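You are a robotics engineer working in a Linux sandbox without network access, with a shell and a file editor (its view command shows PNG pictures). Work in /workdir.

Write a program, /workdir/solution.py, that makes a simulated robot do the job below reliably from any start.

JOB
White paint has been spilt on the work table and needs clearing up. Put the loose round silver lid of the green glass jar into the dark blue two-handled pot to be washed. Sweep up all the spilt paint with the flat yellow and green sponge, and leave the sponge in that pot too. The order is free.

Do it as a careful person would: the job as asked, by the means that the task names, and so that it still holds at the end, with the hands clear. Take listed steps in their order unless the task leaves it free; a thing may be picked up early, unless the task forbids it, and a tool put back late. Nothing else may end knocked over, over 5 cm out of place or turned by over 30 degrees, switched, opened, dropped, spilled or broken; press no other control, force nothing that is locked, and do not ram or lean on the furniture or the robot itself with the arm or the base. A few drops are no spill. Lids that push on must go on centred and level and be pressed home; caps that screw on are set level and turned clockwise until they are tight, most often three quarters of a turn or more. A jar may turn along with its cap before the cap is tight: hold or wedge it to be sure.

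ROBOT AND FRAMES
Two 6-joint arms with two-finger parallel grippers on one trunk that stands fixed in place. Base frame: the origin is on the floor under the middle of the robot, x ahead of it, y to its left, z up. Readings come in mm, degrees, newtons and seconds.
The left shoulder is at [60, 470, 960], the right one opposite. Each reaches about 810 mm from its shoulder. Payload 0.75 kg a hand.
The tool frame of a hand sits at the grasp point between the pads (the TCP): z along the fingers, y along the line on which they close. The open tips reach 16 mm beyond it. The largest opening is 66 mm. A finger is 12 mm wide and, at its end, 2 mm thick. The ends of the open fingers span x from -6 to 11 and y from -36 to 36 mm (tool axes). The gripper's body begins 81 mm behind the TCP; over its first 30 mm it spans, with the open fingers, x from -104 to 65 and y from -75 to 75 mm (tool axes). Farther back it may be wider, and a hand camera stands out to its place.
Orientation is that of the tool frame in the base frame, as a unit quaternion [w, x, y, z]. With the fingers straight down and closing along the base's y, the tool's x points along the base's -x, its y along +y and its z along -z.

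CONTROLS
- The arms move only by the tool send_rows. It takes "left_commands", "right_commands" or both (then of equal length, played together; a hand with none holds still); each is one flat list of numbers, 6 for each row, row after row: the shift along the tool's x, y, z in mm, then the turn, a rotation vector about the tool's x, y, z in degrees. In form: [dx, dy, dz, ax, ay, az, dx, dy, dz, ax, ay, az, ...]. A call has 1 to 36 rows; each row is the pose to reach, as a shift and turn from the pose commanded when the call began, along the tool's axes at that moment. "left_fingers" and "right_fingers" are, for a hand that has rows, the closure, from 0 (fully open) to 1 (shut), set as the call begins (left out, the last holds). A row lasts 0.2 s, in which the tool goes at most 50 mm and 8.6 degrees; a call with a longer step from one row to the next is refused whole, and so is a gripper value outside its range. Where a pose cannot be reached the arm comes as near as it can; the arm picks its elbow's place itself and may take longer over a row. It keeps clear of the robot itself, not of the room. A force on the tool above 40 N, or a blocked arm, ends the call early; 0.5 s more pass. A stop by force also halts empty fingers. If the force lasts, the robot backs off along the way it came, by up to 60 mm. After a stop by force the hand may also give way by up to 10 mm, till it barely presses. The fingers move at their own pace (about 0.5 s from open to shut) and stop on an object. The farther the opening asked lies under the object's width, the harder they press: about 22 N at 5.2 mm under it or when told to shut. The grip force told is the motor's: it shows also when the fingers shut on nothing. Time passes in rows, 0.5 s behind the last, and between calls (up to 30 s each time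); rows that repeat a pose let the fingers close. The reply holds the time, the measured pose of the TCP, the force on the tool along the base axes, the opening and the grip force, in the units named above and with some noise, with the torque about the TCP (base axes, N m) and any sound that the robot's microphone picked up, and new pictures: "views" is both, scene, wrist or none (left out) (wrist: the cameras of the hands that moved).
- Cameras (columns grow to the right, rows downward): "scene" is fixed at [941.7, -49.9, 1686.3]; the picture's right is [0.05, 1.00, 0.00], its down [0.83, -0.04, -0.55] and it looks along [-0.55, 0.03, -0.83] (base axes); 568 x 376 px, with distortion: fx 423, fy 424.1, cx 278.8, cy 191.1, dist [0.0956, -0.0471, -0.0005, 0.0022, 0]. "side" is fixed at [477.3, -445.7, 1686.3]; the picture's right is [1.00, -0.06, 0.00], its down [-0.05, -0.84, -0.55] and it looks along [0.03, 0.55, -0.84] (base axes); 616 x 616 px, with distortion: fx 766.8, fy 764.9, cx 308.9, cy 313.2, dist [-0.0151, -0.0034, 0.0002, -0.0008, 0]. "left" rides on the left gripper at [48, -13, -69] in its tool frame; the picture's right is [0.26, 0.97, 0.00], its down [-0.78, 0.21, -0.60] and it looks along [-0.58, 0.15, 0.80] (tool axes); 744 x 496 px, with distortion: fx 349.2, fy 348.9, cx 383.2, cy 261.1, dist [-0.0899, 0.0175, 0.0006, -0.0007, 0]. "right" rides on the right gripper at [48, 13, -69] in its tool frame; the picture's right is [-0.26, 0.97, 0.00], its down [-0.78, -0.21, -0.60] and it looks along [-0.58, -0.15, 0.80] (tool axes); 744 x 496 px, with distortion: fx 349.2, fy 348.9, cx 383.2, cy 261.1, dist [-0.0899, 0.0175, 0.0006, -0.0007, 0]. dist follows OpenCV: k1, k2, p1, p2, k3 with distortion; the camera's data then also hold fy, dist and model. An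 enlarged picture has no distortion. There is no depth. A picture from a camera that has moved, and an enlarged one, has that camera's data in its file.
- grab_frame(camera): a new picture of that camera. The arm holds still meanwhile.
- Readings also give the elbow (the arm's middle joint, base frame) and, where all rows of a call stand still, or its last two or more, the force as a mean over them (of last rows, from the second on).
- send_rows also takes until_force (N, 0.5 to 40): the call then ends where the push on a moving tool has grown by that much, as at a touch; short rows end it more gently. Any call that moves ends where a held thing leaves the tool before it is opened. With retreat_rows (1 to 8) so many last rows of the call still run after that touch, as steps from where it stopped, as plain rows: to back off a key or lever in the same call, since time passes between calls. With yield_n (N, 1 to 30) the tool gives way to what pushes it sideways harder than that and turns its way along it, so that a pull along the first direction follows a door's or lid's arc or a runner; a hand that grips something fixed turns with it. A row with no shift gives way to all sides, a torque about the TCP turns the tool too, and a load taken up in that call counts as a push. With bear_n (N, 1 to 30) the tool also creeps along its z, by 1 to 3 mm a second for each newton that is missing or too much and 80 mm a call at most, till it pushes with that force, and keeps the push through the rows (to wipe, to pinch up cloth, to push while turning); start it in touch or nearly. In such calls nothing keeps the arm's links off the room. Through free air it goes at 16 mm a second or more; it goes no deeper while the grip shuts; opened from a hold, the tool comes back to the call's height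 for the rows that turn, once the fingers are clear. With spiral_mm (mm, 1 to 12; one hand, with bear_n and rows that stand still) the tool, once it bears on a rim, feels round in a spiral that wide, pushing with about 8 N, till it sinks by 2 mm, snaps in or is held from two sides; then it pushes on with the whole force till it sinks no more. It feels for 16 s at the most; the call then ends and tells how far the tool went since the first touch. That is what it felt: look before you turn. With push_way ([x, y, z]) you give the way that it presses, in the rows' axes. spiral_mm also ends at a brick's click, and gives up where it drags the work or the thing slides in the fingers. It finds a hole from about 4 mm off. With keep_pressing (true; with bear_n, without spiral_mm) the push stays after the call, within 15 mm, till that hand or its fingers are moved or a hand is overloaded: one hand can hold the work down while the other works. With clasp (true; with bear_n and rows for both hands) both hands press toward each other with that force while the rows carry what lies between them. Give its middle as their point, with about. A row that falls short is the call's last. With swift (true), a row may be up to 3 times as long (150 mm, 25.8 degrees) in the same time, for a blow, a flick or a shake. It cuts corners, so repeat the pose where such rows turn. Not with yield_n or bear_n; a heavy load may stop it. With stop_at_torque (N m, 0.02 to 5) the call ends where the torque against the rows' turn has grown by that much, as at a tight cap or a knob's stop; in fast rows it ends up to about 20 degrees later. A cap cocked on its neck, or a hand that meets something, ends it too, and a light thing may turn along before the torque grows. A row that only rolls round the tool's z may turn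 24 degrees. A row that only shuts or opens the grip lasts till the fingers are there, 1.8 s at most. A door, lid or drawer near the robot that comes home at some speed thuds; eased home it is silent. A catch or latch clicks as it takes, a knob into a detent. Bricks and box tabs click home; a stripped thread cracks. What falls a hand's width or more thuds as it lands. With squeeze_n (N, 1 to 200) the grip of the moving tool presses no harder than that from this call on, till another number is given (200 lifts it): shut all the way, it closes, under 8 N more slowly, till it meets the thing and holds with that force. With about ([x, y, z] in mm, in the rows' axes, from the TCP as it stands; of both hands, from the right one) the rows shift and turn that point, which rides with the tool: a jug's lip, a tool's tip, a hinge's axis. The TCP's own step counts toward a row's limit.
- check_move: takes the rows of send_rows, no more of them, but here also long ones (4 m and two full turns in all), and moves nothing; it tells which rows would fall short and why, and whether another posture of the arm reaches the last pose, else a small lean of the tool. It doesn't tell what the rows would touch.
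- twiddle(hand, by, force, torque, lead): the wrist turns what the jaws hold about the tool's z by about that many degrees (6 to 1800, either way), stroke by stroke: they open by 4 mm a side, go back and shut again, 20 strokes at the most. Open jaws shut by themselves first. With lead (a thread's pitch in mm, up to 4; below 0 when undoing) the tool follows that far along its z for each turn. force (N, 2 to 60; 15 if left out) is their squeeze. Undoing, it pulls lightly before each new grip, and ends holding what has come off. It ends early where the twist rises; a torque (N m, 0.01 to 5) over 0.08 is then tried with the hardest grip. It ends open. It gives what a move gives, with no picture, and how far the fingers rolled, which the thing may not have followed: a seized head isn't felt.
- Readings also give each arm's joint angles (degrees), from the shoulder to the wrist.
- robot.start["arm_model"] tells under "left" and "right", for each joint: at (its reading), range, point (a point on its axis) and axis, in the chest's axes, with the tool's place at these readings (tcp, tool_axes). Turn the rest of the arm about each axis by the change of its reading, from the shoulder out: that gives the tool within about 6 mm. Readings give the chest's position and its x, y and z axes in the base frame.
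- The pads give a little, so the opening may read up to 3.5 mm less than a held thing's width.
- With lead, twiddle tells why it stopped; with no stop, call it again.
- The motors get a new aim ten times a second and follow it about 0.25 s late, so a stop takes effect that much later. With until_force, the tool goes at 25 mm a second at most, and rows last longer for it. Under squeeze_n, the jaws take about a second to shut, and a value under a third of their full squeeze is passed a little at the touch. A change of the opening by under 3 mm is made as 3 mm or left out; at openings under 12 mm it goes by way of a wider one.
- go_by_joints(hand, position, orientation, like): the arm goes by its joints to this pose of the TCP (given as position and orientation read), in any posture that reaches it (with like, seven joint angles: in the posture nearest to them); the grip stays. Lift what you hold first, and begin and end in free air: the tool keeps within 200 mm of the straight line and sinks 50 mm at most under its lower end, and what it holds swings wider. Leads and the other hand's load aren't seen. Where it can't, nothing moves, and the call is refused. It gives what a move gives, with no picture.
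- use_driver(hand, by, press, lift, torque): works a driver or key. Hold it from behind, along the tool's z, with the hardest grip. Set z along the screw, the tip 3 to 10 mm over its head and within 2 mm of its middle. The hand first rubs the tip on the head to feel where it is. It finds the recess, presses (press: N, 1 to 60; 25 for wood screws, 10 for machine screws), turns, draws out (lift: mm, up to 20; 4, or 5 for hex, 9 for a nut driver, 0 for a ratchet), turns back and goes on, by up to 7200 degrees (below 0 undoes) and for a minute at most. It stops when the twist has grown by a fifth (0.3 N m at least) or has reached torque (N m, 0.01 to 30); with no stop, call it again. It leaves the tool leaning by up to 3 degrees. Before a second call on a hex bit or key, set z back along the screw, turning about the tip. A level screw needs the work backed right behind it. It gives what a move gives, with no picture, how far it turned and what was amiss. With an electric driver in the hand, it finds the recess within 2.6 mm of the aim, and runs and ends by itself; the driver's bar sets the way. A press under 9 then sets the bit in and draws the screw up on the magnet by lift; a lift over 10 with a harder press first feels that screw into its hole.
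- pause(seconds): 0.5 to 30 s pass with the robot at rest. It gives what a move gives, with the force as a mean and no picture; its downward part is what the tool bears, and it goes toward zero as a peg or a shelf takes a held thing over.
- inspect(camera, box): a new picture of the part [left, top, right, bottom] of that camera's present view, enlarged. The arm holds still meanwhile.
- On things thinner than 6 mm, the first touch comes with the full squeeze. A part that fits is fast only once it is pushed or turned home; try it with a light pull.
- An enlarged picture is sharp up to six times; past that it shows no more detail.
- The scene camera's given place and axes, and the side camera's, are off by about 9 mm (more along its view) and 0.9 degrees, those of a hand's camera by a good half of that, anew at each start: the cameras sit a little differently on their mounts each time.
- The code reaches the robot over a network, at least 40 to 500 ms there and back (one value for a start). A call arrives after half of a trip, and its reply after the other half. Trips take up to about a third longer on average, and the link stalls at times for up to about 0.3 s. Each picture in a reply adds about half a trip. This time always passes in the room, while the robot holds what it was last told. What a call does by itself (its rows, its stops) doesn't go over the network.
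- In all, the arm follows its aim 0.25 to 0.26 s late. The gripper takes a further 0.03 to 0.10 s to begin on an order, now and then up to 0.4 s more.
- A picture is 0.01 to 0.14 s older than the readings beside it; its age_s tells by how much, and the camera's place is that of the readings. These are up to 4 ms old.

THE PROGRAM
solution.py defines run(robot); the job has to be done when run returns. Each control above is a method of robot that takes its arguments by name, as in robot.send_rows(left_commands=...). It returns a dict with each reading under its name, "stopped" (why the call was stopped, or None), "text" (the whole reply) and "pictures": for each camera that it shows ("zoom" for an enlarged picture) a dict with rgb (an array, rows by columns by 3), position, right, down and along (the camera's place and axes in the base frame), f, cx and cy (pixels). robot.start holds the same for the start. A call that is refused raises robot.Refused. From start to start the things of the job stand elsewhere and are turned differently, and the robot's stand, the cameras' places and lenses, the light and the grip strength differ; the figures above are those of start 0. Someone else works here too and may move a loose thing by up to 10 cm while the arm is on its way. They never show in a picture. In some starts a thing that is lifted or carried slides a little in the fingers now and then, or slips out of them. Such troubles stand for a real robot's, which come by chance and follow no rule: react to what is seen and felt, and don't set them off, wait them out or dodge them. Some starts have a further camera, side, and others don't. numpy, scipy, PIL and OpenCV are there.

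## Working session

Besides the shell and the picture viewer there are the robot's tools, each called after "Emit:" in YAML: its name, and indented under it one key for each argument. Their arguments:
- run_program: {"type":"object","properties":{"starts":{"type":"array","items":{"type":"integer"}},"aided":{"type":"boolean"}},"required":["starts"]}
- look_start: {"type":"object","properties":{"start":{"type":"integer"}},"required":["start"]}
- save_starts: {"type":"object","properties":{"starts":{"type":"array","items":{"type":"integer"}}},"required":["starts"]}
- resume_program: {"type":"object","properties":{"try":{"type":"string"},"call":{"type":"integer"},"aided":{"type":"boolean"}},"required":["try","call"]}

Start 0 reads:
time: 0.0
left_position: [267.0, 115.2, 1145.8]
left_orientation: [-0.003, 0.001, 1.0, 0.005]
left_wrist_force: [-0.7, 0.1, 1.2]
left_torque: [-0.03, -0.03, -0.03]
left_grip_width: 65.9
left_finger_force: 0.0
left_joint angles: [59.7, 14.9, 0.0, 53.4, 0.0, 112.4, 59.6]
left_elbow: [127.9, 353.9, 1235.2]
right_position: [303.0, -183.4, 1147.3]
right_orientation: [-0.004, -0.001, 1.0, -0.004]
right_wrist_force: [-0.9, -0.2, 0.8]
right_torque: [0.0, -0.02, 0.02]
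right_grip_width: 65.9
right_finger_force: 0.1
right_joint angles: [49.7, 6.5, 0.0, 64.9, 0.1, 109.2, 49.6]
right_elbow: [120.0, -399.1, 1250.9]
chest position: [-0.0, 0.0, 960.0]
chest axes: [[1.0, 0.0, 0.0], [0.0, 1.0, 0.0], [0.0, 0.0, 1.0]]
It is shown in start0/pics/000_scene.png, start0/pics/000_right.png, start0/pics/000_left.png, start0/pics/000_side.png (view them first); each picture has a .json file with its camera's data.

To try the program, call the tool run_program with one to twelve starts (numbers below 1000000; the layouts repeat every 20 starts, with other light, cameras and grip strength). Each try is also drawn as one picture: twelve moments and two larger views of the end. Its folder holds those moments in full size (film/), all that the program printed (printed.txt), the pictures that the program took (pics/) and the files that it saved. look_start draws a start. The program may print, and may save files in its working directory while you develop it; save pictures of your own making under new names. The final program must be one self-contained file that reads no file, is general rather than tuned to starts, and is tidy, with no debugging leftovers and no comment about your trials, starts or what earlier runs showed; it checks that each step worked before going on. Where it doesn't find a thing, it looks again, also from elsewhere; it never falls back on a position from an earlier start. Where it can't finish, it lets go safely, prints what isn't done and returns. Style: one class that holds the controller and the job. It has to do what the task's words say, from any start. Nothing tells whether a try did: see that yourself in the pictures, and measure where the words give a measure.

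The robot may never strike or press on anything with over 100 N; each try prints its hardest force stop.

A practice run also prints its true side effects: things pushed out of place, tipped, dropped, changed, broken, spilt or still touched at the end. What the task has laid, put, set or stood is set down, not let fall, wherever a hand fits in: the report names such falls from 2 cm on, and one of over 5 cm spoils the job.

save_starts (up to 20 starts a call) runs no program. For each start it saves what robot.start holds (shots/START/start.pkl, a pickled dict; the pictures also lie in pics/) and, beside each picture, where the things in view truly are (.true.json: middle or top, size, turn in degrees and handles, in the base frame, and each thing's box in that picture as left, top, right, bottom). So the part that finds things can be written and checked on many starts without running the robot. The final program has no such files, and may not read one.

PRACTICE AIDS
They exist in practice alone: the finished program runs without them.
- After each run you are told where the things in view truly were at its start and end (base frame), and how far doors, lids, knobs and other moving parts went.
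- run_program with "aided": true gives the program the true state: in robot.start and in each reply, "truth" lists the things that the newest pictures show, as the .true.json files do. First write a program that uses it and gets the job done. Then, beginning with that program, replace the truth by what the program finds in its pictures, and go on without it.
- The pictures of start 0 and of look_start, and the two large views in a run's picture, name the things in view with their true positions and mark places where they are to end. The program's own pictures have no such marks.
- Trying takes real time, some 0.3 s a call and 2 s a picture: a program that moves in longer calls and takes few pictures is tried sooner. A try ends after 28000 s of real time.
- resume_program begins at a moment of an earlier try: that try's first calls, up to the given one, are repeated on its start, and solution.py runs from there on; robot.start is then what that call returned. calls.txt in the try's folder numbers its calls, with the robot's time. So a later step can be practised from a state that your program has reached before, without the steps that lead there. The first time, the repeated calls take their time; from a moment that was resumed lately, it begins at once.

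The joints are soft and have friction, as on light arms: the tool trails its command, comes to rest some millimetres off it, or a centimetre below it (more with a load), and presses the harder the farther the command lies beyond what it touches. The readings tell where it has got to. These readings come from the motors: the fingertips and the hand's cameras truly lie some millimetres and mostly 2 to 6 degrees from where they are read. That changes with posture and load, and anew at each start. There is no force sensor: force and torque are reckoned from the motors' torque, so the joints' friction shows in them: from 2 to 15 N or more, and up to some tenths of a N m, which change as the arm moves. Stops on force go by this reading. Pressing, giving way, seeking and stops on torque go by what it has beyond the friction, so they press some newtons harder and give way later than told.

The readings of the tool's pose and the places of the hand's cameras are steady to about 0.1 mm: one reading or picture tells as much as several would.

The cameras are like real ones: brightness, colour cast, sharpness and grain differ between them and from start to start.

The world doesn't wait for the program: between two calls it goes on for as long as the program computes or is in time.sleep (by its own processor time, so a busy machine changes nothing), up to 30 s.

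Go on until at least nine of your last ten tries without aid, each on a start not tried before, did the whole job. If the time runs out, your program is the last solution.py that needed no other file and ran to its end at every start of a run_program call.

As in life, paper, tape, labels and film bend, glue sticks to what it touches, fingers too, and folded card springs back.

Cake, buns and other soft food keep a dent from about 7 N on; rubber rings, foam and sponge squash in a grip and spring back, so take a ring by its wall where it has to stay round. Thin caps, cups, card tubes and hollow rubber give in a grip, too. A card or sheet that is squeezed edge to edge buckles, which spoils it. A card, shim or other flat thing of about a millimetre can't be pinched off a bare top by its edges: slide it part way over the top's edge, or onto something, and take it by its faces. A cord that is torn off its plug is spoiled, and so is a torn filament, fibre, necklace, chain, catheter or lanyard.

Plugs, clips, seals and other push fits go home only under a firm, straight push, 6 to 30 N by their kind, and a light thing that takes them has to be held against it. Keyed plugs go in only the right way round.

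```bash
cd /workdir; ls -laR . | head -60; nproc; free -g; python3 -c "import cv2, numpy, scipy; print(cv2.__version__, numpy.__version__, scipy.__version__)"; cat start0/pics/*.json
```

```text
.:
total 16
drwxr-xr-x  4 agent agent 4096 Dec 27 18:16 .
drwxr-xr-x 22 root  root  4096 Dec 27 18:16 ..
drwxr-xr-x  2 agent agent 4096 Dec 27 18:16 pics
drwxr-xr-x  3 agent agent 4096 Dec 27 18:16 start0

./pics:
total 8
drwxr-xr-x 2 agent agent 4096 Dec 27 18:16 .
drwxr-xr-x 4 agent agent 4096 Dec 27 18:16 ..

./start0:
total 12
drwxr-xr-x 3 agent agent 4096 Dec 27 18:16 .
drwxr-xr-x 4 agent agent 4096 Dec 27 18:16 ..
drwxr-xr-x 2 agent agent 4096 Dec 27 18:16 pics

./start0/pics:
total 1688
drwxr-xr-x 2 agent agent   4096 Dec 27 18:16 .
drwxr-xr-x 3 agent agent   4096 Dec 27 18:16 ..
-rw-r--r-- 1 agent agent    274 Jan  1  1970 000_left.json
-rw-r--r-- 1 agent agent 471162 Jan  1  1970 000_left.png
-rw-r--r-- 1 agent agent    278 Jan  1  1970 000_right.json
-rw-r--r-- 1 agent agent 485910 Jan  1  1970 000_right.png
-rw-r--r-- 1 agent agent    273 Jan  1  1970 000_scene.json
-rw-r--r-- 1 agent agent 309071 Jan  1  1970 000_scene.png
-rw-r--r-- 1 agent agent    275 Jan  1  1970 000_side.json
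-rw-r--r-- 1 agent agent 427290 Jan  1  1970 000_side.png
2
               total        used        free      shared  buff/cache   available
Mem:               3           0           3           0           0           3
Swap:              0           0           0
4.12.0 2.3.5 1.16.1
{"position": [220.6, 101.7, 1215.5], "right": [-0.2556, 0.9668, 0.0098], "down": [0.779, 0.1999, 0.5943], "along": [0.5726, 0.1595, -0.8042], "f": 349.2, "cx": 383.2, "cy": 261.1, "fy": 348.9, "dist": [-0.0899, 0.0175, 0.0006, -0.0007, 0], "model": "radial", "age_s": 0.107}{"position": [255.7, -170.1, 1216.9], "right": [0.2536, 0.9673, -0.0102], "down": [0.7802, -0.1983, 0.5933], "along": [0.5719, -0.1585, -0.8049], "f": 349.2, "cx": 383.2, "cy": 261.1, "fy": 348.9, "dist": [-0.0899, 0.0175, 0.0006, -0.0007, 0], "model": "radial", "age_s": 0.105}{"position": [941.7, -49.9, 1686.3], "right": [0.0515, 0.9987, 0.0], "down": [0.8337, -0.043, -0.5506], "along": [-0.5499, 0.0283, -0.8348], "f": 423.0, "cx": 278.8, "cy": 191.1, "fy": 424.1, "dist": [0.0956, -0.0471, -0.0005, 0.0022, 0], "model": "radial", "age_s": 0.098}{"position": [477.3, -445.7, 1686.3], "right": [0.9983, -0.0582, 0.0], "down": [-0.0487, -0.8357, -0.547], "along": [0.0318, 0.546, -0.8372], "f": 766.8, "cx": 308.9, "cy": 313.2, "fy": 764.9, "dist": [-0.0151, -0.0034, 0.0002, -0.0008, 0], "model": "radial", "age_s": 0.095}
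```

View /workdir/start0/pics/000_scene.png

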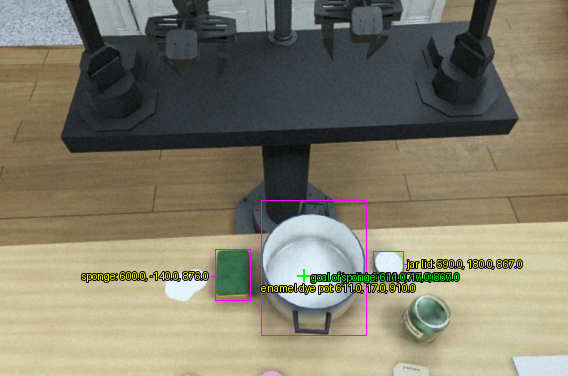

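View /workdir/start0/pics/000_side.png

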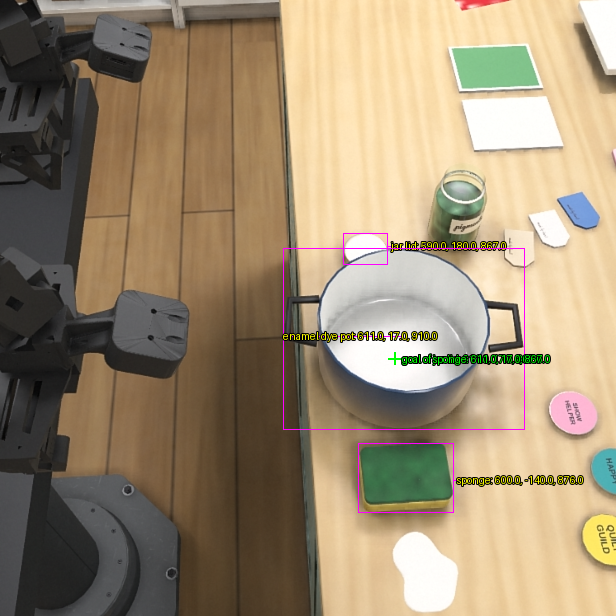

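View /workdir/start0/pics/000_left.png

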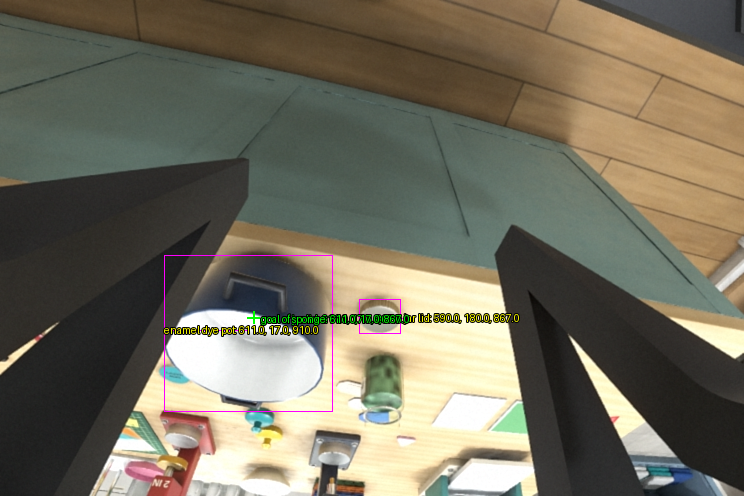

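View /workdir/start0/pics/000_right.png

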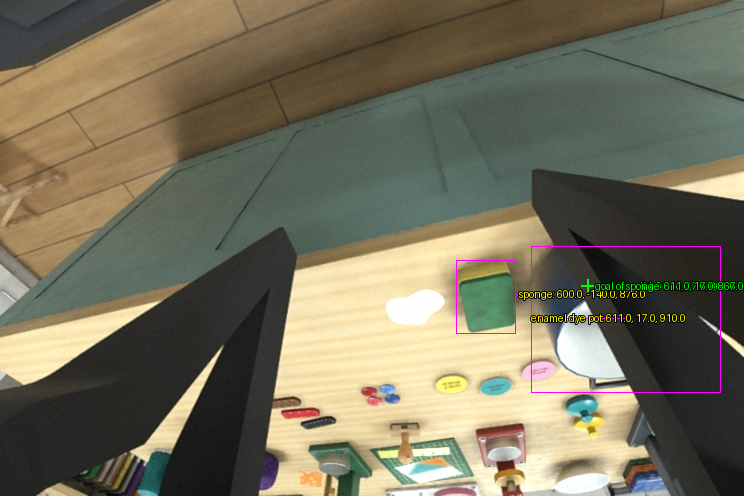

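Emit:
save_starts:
  starts: [0,1,2,3,4,5,6,7,8,9,10,11,12,13,14,15,16,17,18,19]

```text
shots/0: start.pkl, pics/000_scene.true.json, pics/000_right.true.json, pics/000_left.true.json, pics/000_side.true.json
shots/1: start.pkl, pics/000_scene.true.json, pics/000_right.true.json, pics/000_left.true.json, pics/000_side.true.json
shots/2: start.pkl, pics/000_scene.true.json, pics/000_right.true.json, pics/000_left.true.json, pics/000_side.true.json
shots/3: start.pkl, pics/000_scene.true.json, pics/000_right.true.json, pics/000_left.true.json, pics/000_side.true.json
shots/4: start.pkl, pics/000_scene.true.json, pics/000_right.true.json, pics/000_left.true.json, pics/000_side.true.json
shots/5: start.pkl, pics/000_scene.true.json, pics/000_right.true.json, pics/000_left.true.json, pics/000_side.true.json
shots/6: start.pkl, pics/000_scene.true.json, pics/000_right.true.json, pics/000_left.true.json, pics/000_side.true.json
shots/7: start.pkl, pics/000_scene.true.json, pics/000_right.true.json, pics/000_left.true.json, pics/000_side.true.json
shots/8: start.pkl, pics/000_scene.true.json, pics/000_right.true.json, pics/000_left.true.json, pics/000_side.true.json
shots/9: start.pkl, pics/000_scene.true.json, pics/000_right.true.json, pics/000_left.true.json, pics/000_side.true.json
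shots/10: start.pkl, pics/000_scene.true.json, pics/000_right.true.json, pics/000_left.true.json, pics/000_side.true.json
shots/11: start.pkl, pics/000_scene.true.json, pics/000_right.true.json, pics/000_left.true.json, pics/000_side.true.json
shots/12: start.pkl, pics/000_scene.true.json, pics/000_right.true.json, pics/000_left.true.json, pics/000_side.true.json
shots/13: start.pkl, pics/000_scene.true.json, pics/000_right.true.json, pics/000_left.true.json, pics/000_side.true.json
shots/14: start.pkl, pics/000_scene.true.json, pics/000_right.true.json, pics/000_left.true.json, pics/000_side.true.json
shots/15: start.pkl, pics/000_scene.true.json, pics/000_right.true.json, pics/000_left.true.json, pics/000_side.true.json
shots/16: start.pkl, pics/000_scene.true.json, pics/000_right.true.json, pics/000_left.true.json, pics/000_side.true.json
shots/17: start.pkl, pics/000_scene.true.json, pics/000_right.true.json, pics/000_left.true.json, pics/000_side.true.json
shots/18: start.pkl, pics/000_scene.true.json, pics/000_right.true.json, pics/000_left.true.json, pics/000_side.true.json
shots/19: start.pkl, pics/000_scene.true.json, pics/000_right.true.json, pics/000_left.true.json, pics/000_side.true.json
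```

```bash
cd /workdir; ls shots/0/pics; cat shots/0/pics/000_scene.true.json; echo; cat shots/0/pics/000_side.true.json; echo; python3 -c "
import pickle
s=pickle.load(open('shots/0/start.pkl','rb'))
for k,v in s.items():
    if k=='pictures':
        for c,p in v.items(): print(c,{a:(b.shape if hasattr(b,'shape') and a=='rgb' else b) for a,b in p.items()})
    else: print(k,':',v)
"
```

```text
000_left.json
000_left.png
000_left.true.json
000_right.json
000_right.png
000_right.true.json
000_scene.json
000_scene.png
000_scene.true.json
000_side.json
000_side.png
000_side.true.json
{"time_s": 0.0, "things": [{"name": "jar lid", "centre": [590.0, 180.0, 867.0], "size": [58.0, 57.0, 15.0], "yaw": 90.0, "tilt": 0, "foot_top_z": [860.0, 875.0], "box": [373, 251, 403, 279]}, {"name": "enamel dye pot", "centre": [611.0, 17.0, 910.0], "size": [272.0, 189.0, 100.0], "yaw": 174.0, "tilt": 0, "foot_top_z": [860.0, 960.0], "box": [261, 200, 366, 335]}, {"name": "sponge", "centre": [600.0, -140.0, 876.0], "corners": [[555.0, -110.0, 889.0], [555.0, -170.0, 863.0], [645.0, -170.0, 863.0], [645.0, -110.0, 863.0]], "top_z": 892.0, "box": [215, 249, 250, 300]}]}
{"time_s": 0.0, "things": [{"name": "jar lid", "centre": [590.0, 180.0, 867.0], "size": [58.0, 57.0, 15.0], "yaw": 90.0, "tilt": 0, "foot_top_z": [860.0, 875.0], "box": [343, 233, 387, 264]}, {"name": "enamel dye pot", "centre": [611.0, 17.0, 910.0], "size": [272.0, 189.0, 100.0], "yaw": 174.0, "tilt": 0, "foot_top_z": [860.0, 960.0], "box": [283, 248, 524, 429]}, {"name": "sponge", "centre": [600.0, -140.0, 876.0], "corners": [[555.0, -110.0, 889.0], [555.0, -170.0, 863.0], [645.0, -170.0, 863.0], [645.0, -110.0, 863.0]], "top_z": 892.0, "box": [358, 443, 453, 512]}]}
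stopped : None
text : time: 0.0
left_position: [267.0, 115.2, 1145.8]
left_orientation: [-0.003, 0.001, 1.0, 0.005]
left_wrist_force: [-0.7, 0.1, 1.2]
left_torque: [-0.03, -0.03, -0.03]
left_grip_width: 65.9
left_finger_force: 0.0
left_joint angles: [59.7, 14.9, 0.0, 53.4, 0.0, 112.4, 59.6]
left_elbow: [127.9, 353.9, 1235.2]
right_position: [303.0, -183.4, 1147.3]
right_orientation: [-0.004, -0.001, 1.0, -0.004]
right_wrist_force: [-0.9, -0.2, 0.8]
right_torque: [0.0, -0.02, 0.02]
right_grip_width: 65.9
right_finger_force: 0.1
right_joint angles: [49.7, 6.5, 0.0, 64.9, 0.1, 109.2, 49.6]
right_elbow: [120.0, -399.1, 1250.9]
chest position: [-0.0, 0.0, 960.0]
chest axes: [[1.0, 0.0, 0.0], [0.0, 1.0, 0.0], [0.0, 0.0, 1.0]]
time : 0.0
left_position : [267.0, 115.2, 1145.8]
left_orientation : [-0.003, 0.001, 1.0, 0.005]
left_wrist_force : [-0.7, 0.1, 1.2]
left_torque : [-0.03, -0.03, -0.03]
left_grip_width : 65.9
left_finger_force : 0.0
left_joint angles : [59.7, 14.9, 0.0, 53.4, 0.0, 112.4, 59.6]
left_elbow : [127.9, 353.9, 1235.2]
right_position : [303.0, -183.4, 1147.3]
right_orientation : [-0.004, -0.001, 1.0, -0.004]
right_wrist_force : [-0.9, -0.2, 0.8]
right_torque : [0.0, -0.02, 0.02]
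right_grip_width : 65.9
right_finger_force : 0.1
right_joint angles : [49.7, 6.5, 0.0, 64.9, 0.1, 109.2, 49.6]
right_elbow : [120.0, -399.1, 1250.9]
chest position : [-0.0, 0.0, 960.0]
chest axes : [[1.0, 0.0, 0.0], [0.0, 1.0, 0.0], [0.0, 0.0, 1.0]]
scene {'position': array([ 941.7,  -49.9, 1686.3]), 'right': array([0.0515, 0.9987, 0.    ]), 'down': array([ 0.8337, -0.043 , -0.5506]), 'along': array([-0.5499,  0.0283, -0.8348]), 'f': 423.0, 'cx': 278.8, 'cy': 191.1, 'fy': 424.1, 'dist': array([ 0.0956, -0.0471, -0.0005,  0.0022,  0.    ]), 'model': 'radial', 'age_s': 0.098, 'rgb': (376, 568, 3)}
right {'position': array([ 255.7, -170.1, 1216.9]), 'right': array([ 0.2536,  0.9673, -0.0102]), 'down': array([ 0.7802, -0.1983,  0.5933]), 'along': array([ 0.5719, -0.1585, -0.8049]), 'f': 349.2, 'cx': 383.2, 'cy': 261.1, 'fy': 348.9, 'dist': array([-0.0899,  0.0175,  0.0006, -0.0007,  0.    ]), 'model': 'radial', 'age_s': 0.105, 'rgb': (496, 744, 3)}
left {'position': array([ 220.6,  101.7, 1215.5]), 'right': array([-0.2556,  0.9668,  0.0098]), 'down': array([0.779 , 0.1999, 0.5943]), 'along': array([ 0.5726,  0.1595, -0.8042]), 'f': 349.2, 'cx': 383.2, 'cy': 261.1, 'fy': 348.9, 'dist': array([-0.0899,  0.0175,  0.0006, -0.0007,  0.    ]), 'model': 'radial', 'age_s': 0.107, 'rgb': (496, 744, 3)}
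side {'position': array([ 477.3, -445.7, 1686.3]), 'right': array([ 0.9983, -0.0582,  0.    ]), 'down': array([-0.0487, -0.8357, -0.547 ]), 'along': array([ 0.0318,  0.546 , -0.8372]), 'f': 766.8, 'cx': 308.9, 'cy': 313.2, 'fy': 764.9, 'dist': array([-0.0151, -0.0034,  0.0002, -0.0008,  0.    ]), 'model': 'radial', 'age_s': 0.095, 'rgb': (616, 616, 3)}
arm_model : {'left': {'at': [59.75, 14.87, 0.0, 53.41, 0.0, 112.4, 59.6], 'range': [[-175.0, 175.0], [-104.0, 70.0], [0.0, 0.0], [2.0, 178.0], [-175.0, 175.0], [-105.0, 126.0], [-175.0, 175.0]], 'point': [[60.0, 470.0, -48.0], [60.0, 470.0, 0.0], [60.0, 470.0, 0.0], [127.8, 353.8, 274.7], [221.4, 193.3, 348.7], [268.2, 113.1, 385.7], [267.6, 114.1, 281.0]], 'axis': [[0.0, 0.0, -1.0], [0.8638, 0.5038, 0.0], [0.0, 0.0, 0.0], [0.8638, 0.5038, 0.0], [-0.468, 0.8025, -0.3701], [0.8638, 0.5038, 0.0001], [0.0059, -0.0103, 0.9999]], 'slides': [False, False, False, False, False, False, False], 'tcp': [267.1, 115.1, 186.0], 'tool_axes': [[-1.0, 0.0017, 0.0052], [0.0018, 0.9999, 0.0103], [-0.0051, 0.0103, -0.9999]]}, 'right': {'at': [49.7, 6.53, 0.0, 64.86, 0.05, 109.19, 49.59], 'range': [[-175.0, 175.0], [-104.0, 70.0], [0.0, 0.0], [2.0, 178.0], [-175.0, 175.0], [-105.0, 126.0], [-175.0, 175.0]], 'point': [[60.0, -470.0, -48.1], [60.0, -470.0, 0.0], [60.0, -470.0, 0.0], [120.3, -398.9, 291.3], [242.9, -254.3, 355.1], [304.2, -182.0, 387.0], [303.5, -182.8, 282.3]], 'axis': [[0.0, 0.0, 1.0], [-0.7627, 0.6468, 0.0], [0.0, 0.0, 0.0], [-0.7627, 0.6468, 0.0], [0.613, 0.7228, 0.3192], [-0.7629, 0.6466, 0.0009], [-0.0072, -0.0071, -0.9999]], 'slides': [False, False, False, False, False, False, False], 'tcp': [302.9, -183.5, 187.3], 'tool_axes': [[-1.0, -0.0014, 0.0064], [-0.0015, 1.0, -0.0071], [-0.0064, -0.0071, -1.0]]}}
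```

```bash
cd /workdir; python3 -c "
import pickle,json
for i in range(20):
    s=pickle.load(open(f'shots/{i}/start.pkl','rb'))
    print(i, list(s['pictures']), s['left_position'], s['right_position'], s['chest position'])
    for c in ['scene','side']:
        if c in s['pictures']:
            p=s['pictures'][c]; print('   ',c,p['rgb'].shape,p['position'],p['along'],p['f'])
    t=json.load(open(f'shots/{i}/pics/000_scene.true.json'))
    print('   ',t)
"
```

```text
0 ['scene', 'right', 'left', 'side'] [267.0, 115.2, 1145.8] [303.0, -183.4, 1147.3] [-0.0, 0.0, 960.0]
    scene (376, 568, 3) [ 941.7  -49.9 1686.3] [-0.5499  0.0283 -0.8348] 423.0
    side (616, 616, 3) [ 477.3 -445.7 1686.3] [ 0.0318  0.546  -0.8372] 766.8
    {'time_s': 0.0, 'things': [{'name': 'jar lid', 'centre': [590.0, 180.0, 867.0], 'size': [58.0, 57.0, 15.0], 'yaw': 90.0, 'tilt': 0, 'foot_top_z': [860.0, 875.0], 'box': [373, 251, 403, 279]}, {'name': 'enamel dye pot', 'centre': [611.0, 17.0, 910.0], 'size': [272.0, 189.0, 100.0], 'yaw': 174.0, 'tilt': 0, 'foot_top_z': [860.0, 960.0], 'box': [261, 200, 366, 335]}, {'name': 'sponge', 'centre': [600.0, -140.0, 876.0], 'corners': [[555.0, -110.0, 889.0], [555.0, -170.0, 863.0], [645.0, -170.0, 863.0], [645.0, -110.0, 863.0]], 'top_z': 892.0, 'box': [215, 249, 250, 300]}]}
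1 ['scene', 'right', 'left', 'side'] [310.9, 171.4, 1146.9] [265.3, -116.9, 1146.6] [0.1, -0.0, 959.9]
    scene (376, 568, 3) [ 603.6  544.1 1614.5] [-0.1194 -0.6249 -0.7715] 447.7
    side (616, 616, 3) [1044.7  -47.9 1614.7] [-0.6451  0.0886 -0.759 ] 694.1
    {'time_s': 0.0, 'things': [{'name': 'jar lid', 'centre': [590.0, 230.0, 867.0], 'size': [58.0, 57.0, 15.0], 'yaw': 90.0, 'tilt': 0, 'foot_top_z': [860.0, 875.0], 'box': [233, 314, 268, 351]}, {'name': 'enamel dye pot', 'centre': [655.0, 70.0, 910.0], 'size': [272.0, 189.0, 100.0], 'yaw': -180.0, 'tilt': 0, 'foot_top_z': [860.0, 960.0], 'box': [120, 189, 275, 306]}, {'name': 'sponge', 'centre': [632.0, -85.0, 876.0], 'corners': [[582.0, -104.0, 877.0], [669.0, -124.0, 863.0], [682.0, -66.0, 877.0], [595.0, -46.0, 889.0]], 'top_z': 892.0, 'box': [184, 177, 232, 196]}]}
2 ['scene', 'right', 'left', 'side'] [256.9, 652.9, 1140.4] [264.2, -120.5, 1147.2] [0.0, -0.0, 960.1]
    scene (376, 568, 3) [1442.4  -29.2 1945.4] [-0.7012  0.1412 -0.6988] 498.2
    side (616, 616, 3) [ 181.   817.7 1724.8] [ 0.2565 -0.7289 -0.6348] 823.8
    {'time_s': 0.0, 'things': [{'name': 'jar lid', 'centre': [590.0, 230.0, 867.0], 'size': [58.0, 57.0, 15.0], 'yaw': 90.0, 'tilt': 0, 'foot_top_z': [860.0, 875.0], 'box': [300, 230, 321, 250]}, {'name': 'enamel dye pot', 'centre': [643.0, 54.0, 910.0], 'size': [272.0, 189.0, 100.0], 'yaw': 1.0, 'tilt': 0, 'foot_top_z': [860.0, 960.0], 'box': [212, 207, 288, 296]}, {'name': 'sponge', 'centre': [600.0, -90.0, 876.0], 'corners': [[555.0, -60.0, 889.0], [555.0, -120.0, 863.0], [645.0, -120.0, 863.0], [645.0, -60.0, 863.0]], 'top_z': 892.0, 'box': [182, 241, 210, 279]}]}
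3 ['scene', 'right', 'left', 'side'] [239.7, 670.8, 1139.9] [276.6, -88.3, 1146.4] [-0.0, 0.1, 960.1]
    scene (376, 568, 3) [ 732.8  815.5 1800.9] [-0.3648 -0.5788 -0.7293] 493.8
    side (616, 616, 3) [  74.1  664.  1801. ] [ 0.402  -0.5703 -0.7163] 823.8
    {'time_s': 0.0, 'things': [{'name': 'jar lid', 'centre': [590.0, 280.0, 867.0], 'size': [58.0, 57.0, 15.0], 'yaw': 90.0, 'tilt': 0, 'foot_top_z': [860.0, 875.0], 'box': [189, 295, 216, 323]}, {'name': 'enamel dye pot', 'centre': [655.0, 120.0, 910.0], 'size': [272.0, 189.0, 100.0], 'yaw': -180.0, 'tilt': 0, 'foot_top_z': [860.0, 960.0], 'box': [70, 210, 200, 307]}, {'name': 'sponge', 'centre': [586.0, -32.0, 876.0], 'corners': [[535.0, -15.0, 863.0], [550.0, -73.0, 863.0], [637.0, -49.0, 889.0], [622.0, 9.0, 863.0]], 'top_z': 892.0, 'box': [124, 191, 171, 214]}]}
4 ['scene', 'right', 'left', 'side'] [268.8, 110.6, 1147.0] [261.2, -124.7, 1146.1] [-0.0, 0.0, 959.8]
    scene (376, 568, 3) [1337.8  268.5 1771.6] [-0.7259 -0.2268 -0.6493] 498.2
    side (616, 616, 3) [ 571.9  522.5 1638.6] [-0.1    -0.5966 -0.7963] 710.4
    {'time_s': 0.0, 'things': [{'name': 'jar lid', 'centre': [590.0, 230.0, 867.0], 'size': [58.0, 57.0, 15.0], 'yaw': 90.0, 'tilt': 0, 'foot_top_z': [860.0, 875.0], 'box': [345, 270, 371, 294]}, {'name': 'enamel dye pot', 'centre': [636.0, 70.0, 910.0], 'size': [272.0, 189.0, 100.0], 'yaw': 2.0, 'tilt': 0, 'foot_top_z': [860.0, 960.0], 'box': [241, 212, 331, 314]}, {'name': 'sponge', 'centre': [600.0, -90.0, 876.0], 'corners': [[555.0, -60.0, 889.0], [555.0, -120.0, 863.0], [645.0, -120.0, 863.0], [645.0, -60.0, 863.0]], 'top_z': 892.0, 'box': [206, 228, 244, 270]}]}
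5 ['scene', 'right', 'left', 'side'] [270.2, 106.5, 1146.1] [262.1, -124.6, 1146.8] [0.0, 0.0, 960.1]
    scene (376, 568, 3) [ 997.2  -98.5 1652.9] [-0.5808  0.146  -0.8009] 421.1
    side (616, 616, 3) [ 874.3  480.7 1569.5] [-0.4577 -0.5551 -0.6945] 703.3
    {'time_s': 0.0, 'things': [{'name': 'jar lid', 'centre': [590.0, 230.0, 867.0], 'size': [58.0, 57.0, 15.0], 'yaw': 90.0, 'tilt': 0, 'foot_top_z': [860.0, 875.0], 'box': [364, 229, 393, 255]}, {'name': 'enamel dye pot', 'centre': [655.0, 70.0, 910.0], 'size': [272.0, 189.0, 100.0], 'yaw': -180.0, 'tilt': 0, 'foot_top_z': [860.0, 960.0], 'box': [268, 207, 374, 341]}, {'name': 'sponge', 'centre': [600.0, -90.0, 876.0], 'corners': [[555.0, -60.0, 889.0], [555.0, -120.0, 863.0], [645.0, -120.0, 863.0], [645.0, -60.0, 863.0]], 'top_z': 892.0, 'box': [215, 251, 255, 304]}]}
6 ['scene', 'right', 'left', 'side'] [255.1, 655.1, 1139.6] [256.9, -134.4, 1146.9] [0.0, 0.0, 960.1]
    scene (376, 568, 3) [ 721.6 -507.2 1644.7] [-0.31    0.6547 -0.6894] 367.5
    side (616, 616, 3) [1526.4  497.8 1855.4] [-0.7737 -0.202  -0.6004] 706.4
    {'time_s': 0.0, 'things': [{'name': 'jar lid', 'centre': [590.0, 230.0, 867.0], 'size': [58.0, 57.0, 15.0], 'yaw': 90.0, 'tilt': 0, 'foot_top_z': [860.0, 875.0], 'box': [338, 200, 358, 208]}, {'name': 'enamel dye pot', 'centre': [655.0, 70.0, 910.0], 'size': [272.0, 189.0, 100.0], 'yaw': -180.0, 'tilt': 0, 'foot_top_z': [860.0, 960.0], 'box': [303, 205, 421, 293]}, {'name': 'sponge', 'centre': [638.0, -85.0, 876.0], 'corners': [[589.0, -63.0, 863.0], [599.0, -122.0, 863.0], [687.0, -107.0, 877.0], [677.0, -48.0, 863.0]], 'top_z': 892.0, 'box': [306, 285, 353, 326]}]}
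7 ['scene', 'right', 'left', 'side'] [255.9, 654.7, 1139.8] [272.0, -101.3, 1146.1] [0.0, -0.0, 960.0]
    scene (376, 568, 3) [1319.   162.  1625.4] [-0.7833  0.0056 -0.6216] 498.2
    side (616, 616, 3) [ 280.7 1027.2 1528.1] [ 0.2006 -0.8768 -0.4371] 823.8
    {'time_s': 0.0, 'things': [{'name': 'jar lid', 'centre': [590.0, 230.0, 867.0], 'size': [58.0, 57.0, 15.0], 'yaw': 90.0, 'tilt': 0, 'foot_top_z': [860.0, 875.0], 'box': [296, 247, 325, 272]}, {'name': 'enamel dye pot', 'centre': [682.0, 67.0, 910.0], 'size': [272.0, 189.0, 100.0], 'yaw': -178.0, 'tilt': 0, 'foot_top_z': [860.0, 960.0], 'box': [172, 216, 279, 338]}, {'name': 'sponge', 'centre': [600.0, -90.0, 876.0], 'corners': [[555.0, -60.0, 889.0], [555.0, -120.0, 863.0], [645.0, -120.0, 863.0], [645.0, -60.0, 863.0]], 'top_z': 892.0, 'box': [133, 239, 175, 284]}]}
8 ['scene', 'right', 'left', 'side'] [271.6, 103.1, 1146.5] [270.2, -105.9, 1146.4] [-0.1, -0.0, 959.9]
    scene (376, 568, 3) [1079.5  283.  1514.5] [-0.7155 -0.336  -0.6125] 483.0
    side (616, 616, 3) [ 206.3  323.5 1685.9] [ 0.3884 -0.4011 -0.8296] 713.3
    {'time_s': 0.0, 'things': [{'name': 'jar lid', 'centre': [590.0, 230.0, 867.0], 'size': [58.0, 57.0, 15.0], 'yaw': 90.0, 'tilt': 0, 'foot_top_z': [860.0, 875.0], 'box': [360, 325, 399, 363]}, {'name': 'enamel dye pot', 'centre': [639.0, 71.0, 910.0], 'size': [272.0, 189.0, 100.0], 'yaw': -174.0, 'tilt': 0, 'foot_top_z': [860.0, 960.0], 'box': [210, 235, 340, 383]}, {'name': 'sponge', 'centre': [600.0, -90.0, 876.0], 'corners': [[555.0, -60.0, 889.0], [555.0, -120.0, 863.0], [645.0, -120.0, 863.0], [645.0, -60.0, 863.0]], 'top_z': 892.0, 'box': [174, 250, 231, 307]}]}
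9 ['scene', 'right', 'left', 'side'] [255.3, 137.7, 1147.2] [260.5, -127.1, 1147.3] [0.1, 0.0, 959.9]
    scene (376, 568, 3) [ 974.7 -119.6 1659.6] [-0.5664  0.1703 -0.8063] 400.5
    side (616, 616, 3) [ 486.6  500.1 1659.5] [-0.0083 -0.5814 -0.8136] 679.8
    {'time_s': 0.0, 'things': [{'name': 'jar lid', 'centre': [590.0, 230.0, 867.0], 'size': [58.0, 57.0, 15.0], 'yaw': 90.0, 'tilt': 0, 'foot_top_z': [860.0, 875.0], 'box': [366, 223, 394, 248]}, {'name': 'enamel dye pot', 'centre': [655.0, 70.0, 910.0], 'size': [272.0, 189.0, 100.0], 'yaw': -180.0, 'tilt': 0, 'foot_top_z': [860.0, 960.0], 'box': [276, 203, 379, 334]}, {'name': 'sponge', 'centre': [642.0, -82.0, 876.0], 'corners': [[596.0, -111.0, 863.0], [686.0, -113.0, 863.0], [688.0, -53.0, 863.0], [598.0, -51.0, 877.0]], 'top_z': 892.0, 'box': [230, 263, 270, 318]}]}
10 ['scene', 'right', 'left', 'side'] [271.4, 636.7, 1138.3] [256.1, -136.3, 1146.8] [0.0, 0.1, 960.0]
    scene (376, 568, 3) [1009.5 -289.9 1712.6] [-0.5786  0.3492 -0.7371] 390.1
    side (616, 616, 3) [ 252.5 -448.2 1712.4] [ 0.2638  0.6034 -0.7525] 633.0
    {'time_s': 0.0, 'things': [{'name': 'jar lid', 'centre': [590.0, 180.0, 867.0], 'size': [58.0, 57.0, 15.0], 'yaw': 90.0, 'tilt': 0, 'foot_top_z': [860.0, 875.0], 'box': [347, 240, 371, 262]}, {'name': 'enamel dye pot', 'centre': [634.0, 4.0, 910.0], 'size': [272.0, 189.0, 100.0], 'yaw': 0.0, 'tilt': 0, 'foot_top_z': [860.0, 960.0], 'box': [269, 231, 363, 339]}, {'name': 'sponge', 'centre': [641.0, -144.0, 876.0], 'corners': [[595.0, -172.0, 863.0], [684.0, -176.0, 877.0], [687.0, -116.0, 863.0], [597.0, -112.0, 863.0]], 'top_z': 892.0, 'box': [235, 304, 280, 359]}]}
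11 ['scene', 'right', 'left', 'side'] [266.8, 114.3, 1146.7] [274.5, -94.3, 1145.5] [-0.0, -0.0, 960.0]
    scene (376, 568, 3) [ 803.4  562.1 1524.2] [-0.3614 -0.6524 -0.6662] 461.9
    side (616, 616, 3) [ 685.1 -460.3 1623.3] [-0.2424  0.5837 -0.7749] 683.6
    {'time_s': 0.0, 'things': [{'name': 'jar lid', 'centre': [590.0, 230.0, 867.0], 'size': [58.0, 57.0, 15.0], 'yaw': 90.0, 'tilt': 0, 'foot_top_z': [860.0, 875.0], 'box': [268, 323, 306, 363]}, {'name': 'enamel dye pot', 'centre': [655.0, 70.0, 910.0], 'size': [272.0, 189.0, 100.0], 'yaw': -180.0, 'tilt': 0, 'foot_top_z': [860.0, 960.0], 'box': [114, 206, 285, 334]}, {'name': 'sponge', 'centre': [600.0, -90.0, 876.0], 'corners': [[555.0, -60.0, 889.0], [555.0, -120.0, 863.0], [645.0, -120.0, 863.0], [645.0, -60.0, 863.0]], 'top_z': 892.0, 'box': [175, 191, 230, 214]}]}
12 ['scene', 'right', 'left', 'side'] [255.0, 655.5, 1138.9] [261.6, -125.0, 1146.3] [-0.2, -0.2, 960.0]
    scene (376, 568, 3) [1089.6 -109.7 1757.1] [-0.6128  0.2195 -0.7591] 421.2
    side (616, 616, 3) [ 608.4  878.5 1757.6] [-0.2135 -0.6567 -0.7233] 610.9
    {'time_s': 0.0, 'things': [{'name': 'jar lid', 'centre': [590.0, 230.0, 867.0], 'size': [58.0, 57.0, 15.0], 'yaw': 90.0, 'tilt': 0, 'foot_top_z': [860.0, 875.0], 'box': [325, 234, 349, 256]}, {'name': 'enamel dye pot', 'centre': [644.0, 73.0, 910.0], 'size': [272.0, 189.0, 100.0], 'yaw': -4.0, 'tilt': 0, 'foot_top_z': [860.0, 960.0], 'box': [243, 215, 331, 325]}, {'name': 'sponge', 'centre': [595.0, -82.0, 876.0], 'corners': [[548.0, -107.0, 863.0], [637.0, -116.0, 863.0], [642.0, -56.0, 863.0], [553.0, -48.0, 877.0]], 'top_z': 892.0, 'box': [199, 261, 235, 308]}]}
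13 ['scene', 'right', 'left', 'side'] [255.2, 655.1, 1141.6] [267.5, -112.2, 1146.8] [0.1, -0.1, 960.0]
    scene (376, 568, 3) [1.1862e+03 5.0000e-01 1.7172e+03] [-0.6801  0.14   -0.7196] 475.7
    side (616, 616, 3) [-5.0000e-01  6.8450e+02  1.7169e+03] [ 0.4446 -0.4963 -0.7457] 579.4
    {'time_s': 0.0, 'things': [{'name': 'jar lid', 'centre': [590.0, 230.0, 867.0], 'size': [58.0, 57.0, 15.0], 'yaw': 90.0, 'tilt': 0, 'foot_top_z': [860.0, 875.0], 'box': [306, 238, 333, 263]}, {'name': 'enamel dye pot', 'centre': [655.0, 70.0, 910.0], 'size': [272.0, 189.0, 100.0], 'yaw': -180.0, 'tilt': 0, 'foot_top_z': [860.0, 960.0], 'box': [201, 212, 301, 331]}, {'name': 'sponge', 'centre': [661.0, -83.0, 876.0], 'corners': [[613.0, -59.0, 863.0], [620.0, -118.0, 863.0], [709.0, -107.0, 877.0], [702.0, -47.0, 863.0]], 'top_z': 892.0, 'box': [157, 275, 199, 330]}]}
14 ['scene', 'right', 'left', 'side'] [254.4, 655.6, 1139.7] [261.6, -124.7, 1146.5] [0.0, -0.1, 960.0]
    scene (376, 568, 3) [1426.2 -121.1 1944.5] [-0.6917  0.1946 -0.6954] 498.2
    side (616, 616, 3) [1168.7  512.9 1711.4] [-0.7065 -0.2749 -0.6521] 514.4
    {'time_s': 0.0, 'things': [{'name': 'jar lid', 'centre': [590.0, 230.0, 867.0], 'size': [58.0, 57.0, 15.0], 'yaw': 90.0, 'tilt': 0, 'foot_top_z': [860.0, 875.0], 'box': [313, 236, 334, 255]}, {'name': 'enamel dye pot', 'centre': [655.0, 70.0, 910.0], 'size': [272.0, 189.0, 100.0], 'yaw': -180.0, 'tilt': 0, 'foot_top_z': [860.0, 960.0], 'box': [235, 218, 313, 308]}, {'name': 'sponge', 'centre': [573.0, -84.0, 876.0], 'corners': [[526.0, -109.0, 863.0], [615.0, -118.0, 863.0], [621.0, -58.0, 863.0], [531.0, -50.0, 877.0]], 'top_z': 892.0, 'box': [197, 245, 224, 282]}]}
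15 ['scene', 'right', 'left', 'side'] [255.5, 654.6, 1139.5] [260.2, -127.4, 1146.2] [-0.1, 0.1, 959.8]
    scene (376, 568, 3) [1230.4 -139.5 1590.5] [-0.7527  0.2507 -0.6088] 489.2
    side (616, 616, 3) [1029.9  657.9 1749.5] [-0.616  -0.4065 -0.6747] 515.7
    {'time_s': 0.0, 'things': [{'name': 'jar lid', 'centre': [590.0, 230.0, 867.0], 'size': [58.0, 57.0, 15.0], 'yaw': 90.0, 'tilt': 0, 'foot_top_z': [860.0, 875.0], 'box': [340, 252, 368, 277]}, {'name': 'enamel dye pot', 'centre': [655.0, 70.0, 910.0], 'size': [272.0, 189.0, 100.0], 'yaw': -180.0, 'tilt': 0, 'foot_top_z': [860.0, 960.0], 'box': [236, 227, 347, 352]}, {'name': 'sponge', 'centre': [613.0, -88.0, 876.0], 'corners': [[567.0, -60.0, 863.0], [570.0, -120.0, 877.0], [659.0, -116.0, 889.0], [657.0, -56.0, 863.0]], 'top_z': 892.0, 'box': [180, 283, 227, 339]}]}
16 ['scene', 'right', 'left', 'side'] [271.4, 103.2, 1146.2] [273.5, -97.4, 1145.8] [-0.1, -0.2, 960.0]
    scene (376, 568, 3) [ 312.5  613.3 1489.8] [ 0.2221 -0.7661 -0.6032] 423.4
    side (616, 616, 3) [1.1860e+03 1.3000e+00 1.4366e+03] [-0.846   0.0222 -0.5328] 744.1
    {'time_s': 0.0, 'things': [{'name': 'jar lid', 'centre': [590.0, 230.0, 867.0], 'size': [58.0, 57.0, 15.0], 'yaw': 90.0, 'tilt': 0, 'foot_top_z': [860.0, 875.0], 'box': [170, 307, 206, 342]}, {'name': 'enamel dye pot', 'centre': [655.0, 70.0, 910.0], 'size': [272.0, 189.0, 100.0], 'yaw': -180.0, 'tilt': 0, 'foot_top_z': [860.0, 960.0], 'box': [118, 185, 260, 289]}, {'name': 'sponge', 'centre': [594.0, -79.0, 876.0], 'corners': [[547.0, -106.0, 863.0], [637.0, -112.0, 863.0], [641.0, -52.0, 877.0], [551.0, -46.0, 889.0]], 'top_z': 892.0, 'box': [229, 190, 271, 226]}]}
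17 ['scene', 'right', 'left', 'side'] [271.8, 102.0, 1146.1] [274.2, -95.3, 1146.0] [-0.1, -0.0, 960.1]
    scene (376, 568, 3) [1009.5  269.7 1598.8] [-0.6221 -0.3128 -0.7177] 483.1
    side (616, 616, 3) [ 754.5 -419.3 1634.4] [-0.3315  0.5269 -0.7826] 732.4
    {'time_s': 0.0, 'things': [{'name': 'jar lid', 'centre': [590.0, 230.0, 867.0], 'size': [58.0, 57.0, 15.0], 'yaw': 90.0, 'tilt': 0, 'foot_top_z': [860.0, 875.0], 'box': [356, 311, 395, 350]}, {'name': 'enamel dye pot', 'centre': [655.0, 70.0, 910.0], 'size': [272.0, 189.0, 100.0], 'yaw': -180.0, 'tilt': 0, 'foot_top_z': [860.0, 960.0], 'box': [203, 226, 333, 380]}, {'name': 'sponge', 'centre': [600.0, -90.0, 876.0], 'corners': [[555.0, -60.0, 889.0], [555.0, -120.0, 863.0], [645.0, -120.0, 863.0], [645.0, -60.0, 863.0]], 'top_z': 892.0, 'box': [175, 227, 233, 286]}]}
18 ['scene', 'right', 'left', 'side'] [270.7, 104.8, 1145.4] [257.7, -133.6, 1146.9] [-0.0, -0.0, 959.8]
    scene (376, 568, 3) [1081.1  285.3 1513.7] [-0.7144 -0.3371 -0.6132] 489.5
    side (616, 616, 3) [ 309.1 -549.2 1514.1] [ 0.2525  0.7711 -0.5846] 701.8
    {'time_s': 0.0, 'things': [{'name': 'jar lid', 'centre': [590.0, 230.0, 867.0], 'size': [58.0, 57.0, 15.0], 'yaw': 90.0, 'tilt': 0, 'foot_top_z': [860.0, 875.0], 'box': [363, 316, 403, 355]}, {'name': 'enamel dye pot', 'centre': [655.0, 70.0, 910.0], 'size': [272.0, 189.0, 100.0], 'yaw': -180.0, 'tilt': 0, 'foot_top_z': [860.0, 960.0], 'box': [203, 231, 338, 383]}, {'name': 'sponge', 'centre': [600.0, -90.0, 876.0], 'corners': [[555.0, -60.0, 889.0], [555.0, -120.0, 863.0], [645.0, -120.0, 863.0], [645.0, -60.0, 863.0]], 'top_z': 892.0, 'box': [172, 239, 231, 298]}]}
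19 ['scene', 'right', 'left', 'side'] [254.2, 139.9, 1170.4] [273.8, -96.6, 1146.0] [0.1, 0.1, 960.1]
    scene (376, 568, 3) [1031.4 -151.7 1614.8] [-0.6251  0.204  -0.7534] 385.5
    side (616, 616, 3) [ 909.   438.1 1586.2] [-0.4875 -0.5072 -0.7107] 685.7
    {'time_s': 0.0, 'things': [{'name': 'jar lid', 'centre': [590.0, 230.0, 867.0], 'size': [58.0, 57.0, 15.0], 'yaw': 90.0, 'tilt': 0, 'foot_top_z': [860.0, 875.0], 'box': [361, 222, 387, 246]}, {'name': 'enamel dye pot', 'centre': [668.0, 73.0, 910.0], 'size': [272.0, 189.0, 100.0], 'yaw': -7.0, 'tilt': 0, 'foot_top_z': [860.0, 960.0], 'box': [279, 206, 379, 329]}, {'name': 'sponge', 'centre': [600.0, -90.0, 876.0], 'corners': [[555.0, -60.0, 889.0], [555.0, -120.0, 863.0], [645.0, -120.0, 863.0], [645.0, -60.0, 863.0]], 'top_z': 892.0, 'box': [223, 246, 262, 297]}]}
```

```bash
cd /workdir; mkdir -p view; cat > mont.py <<'E'
import sys, cv2, numpy as np
def mont(files, out, cols=4, w=None, labels=None):
    ims=[cv2.imread(f) if isinstance(f,str) else f for f in files]
    if w: ims=[cv2.resize(i,(w,int(i.shape[0]*w/i.shape[1])),interpolation=cv2.INTER_AREA if w<i.shape[1] else cv2.INTER_CUBIC) for i in ims]
    H=max(i.shape[0] for i in ims); W=max(i.shape[1] for i in ims)
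    rows=(len(ims)+cols-1)//cols
    M=np.zeros((rows*H,cols*W,3),np.uint8)
    for k,i in enumerate(ims):
        r,c=divmod(k,cols); M[r*H:r*H+i.shape[0],c*W:c*W+i.shape[1]]=i
        if labels: cv2.putText(M,str(labels[k]),(c*W+4,r*H+18),cv2.FONT_HERSHEY_SIMPLEX,0.6,(0,0,255),2)
    cv2.imwrite(out,M)
if __name__=='__main__':
    mont(sys.argv[4:],sys.argv[1],int(sys.argv[2]),int(sys.argv[3]) or None,labels=[f.split('/')[-1] for f in sys.argv[4:]])
E
python3 -c "
from mont import mont
mont([f'shots/{i}/pics/000_scene.png' for i in range(0,9)],'view/a.png',3,labels=range(0,9))
mont([f'shots/{i}/pics/000_scene.png' for i in range(9,20)],'view/b.png',3,labels=range(9,20))
"
```

```text
(no output)
```

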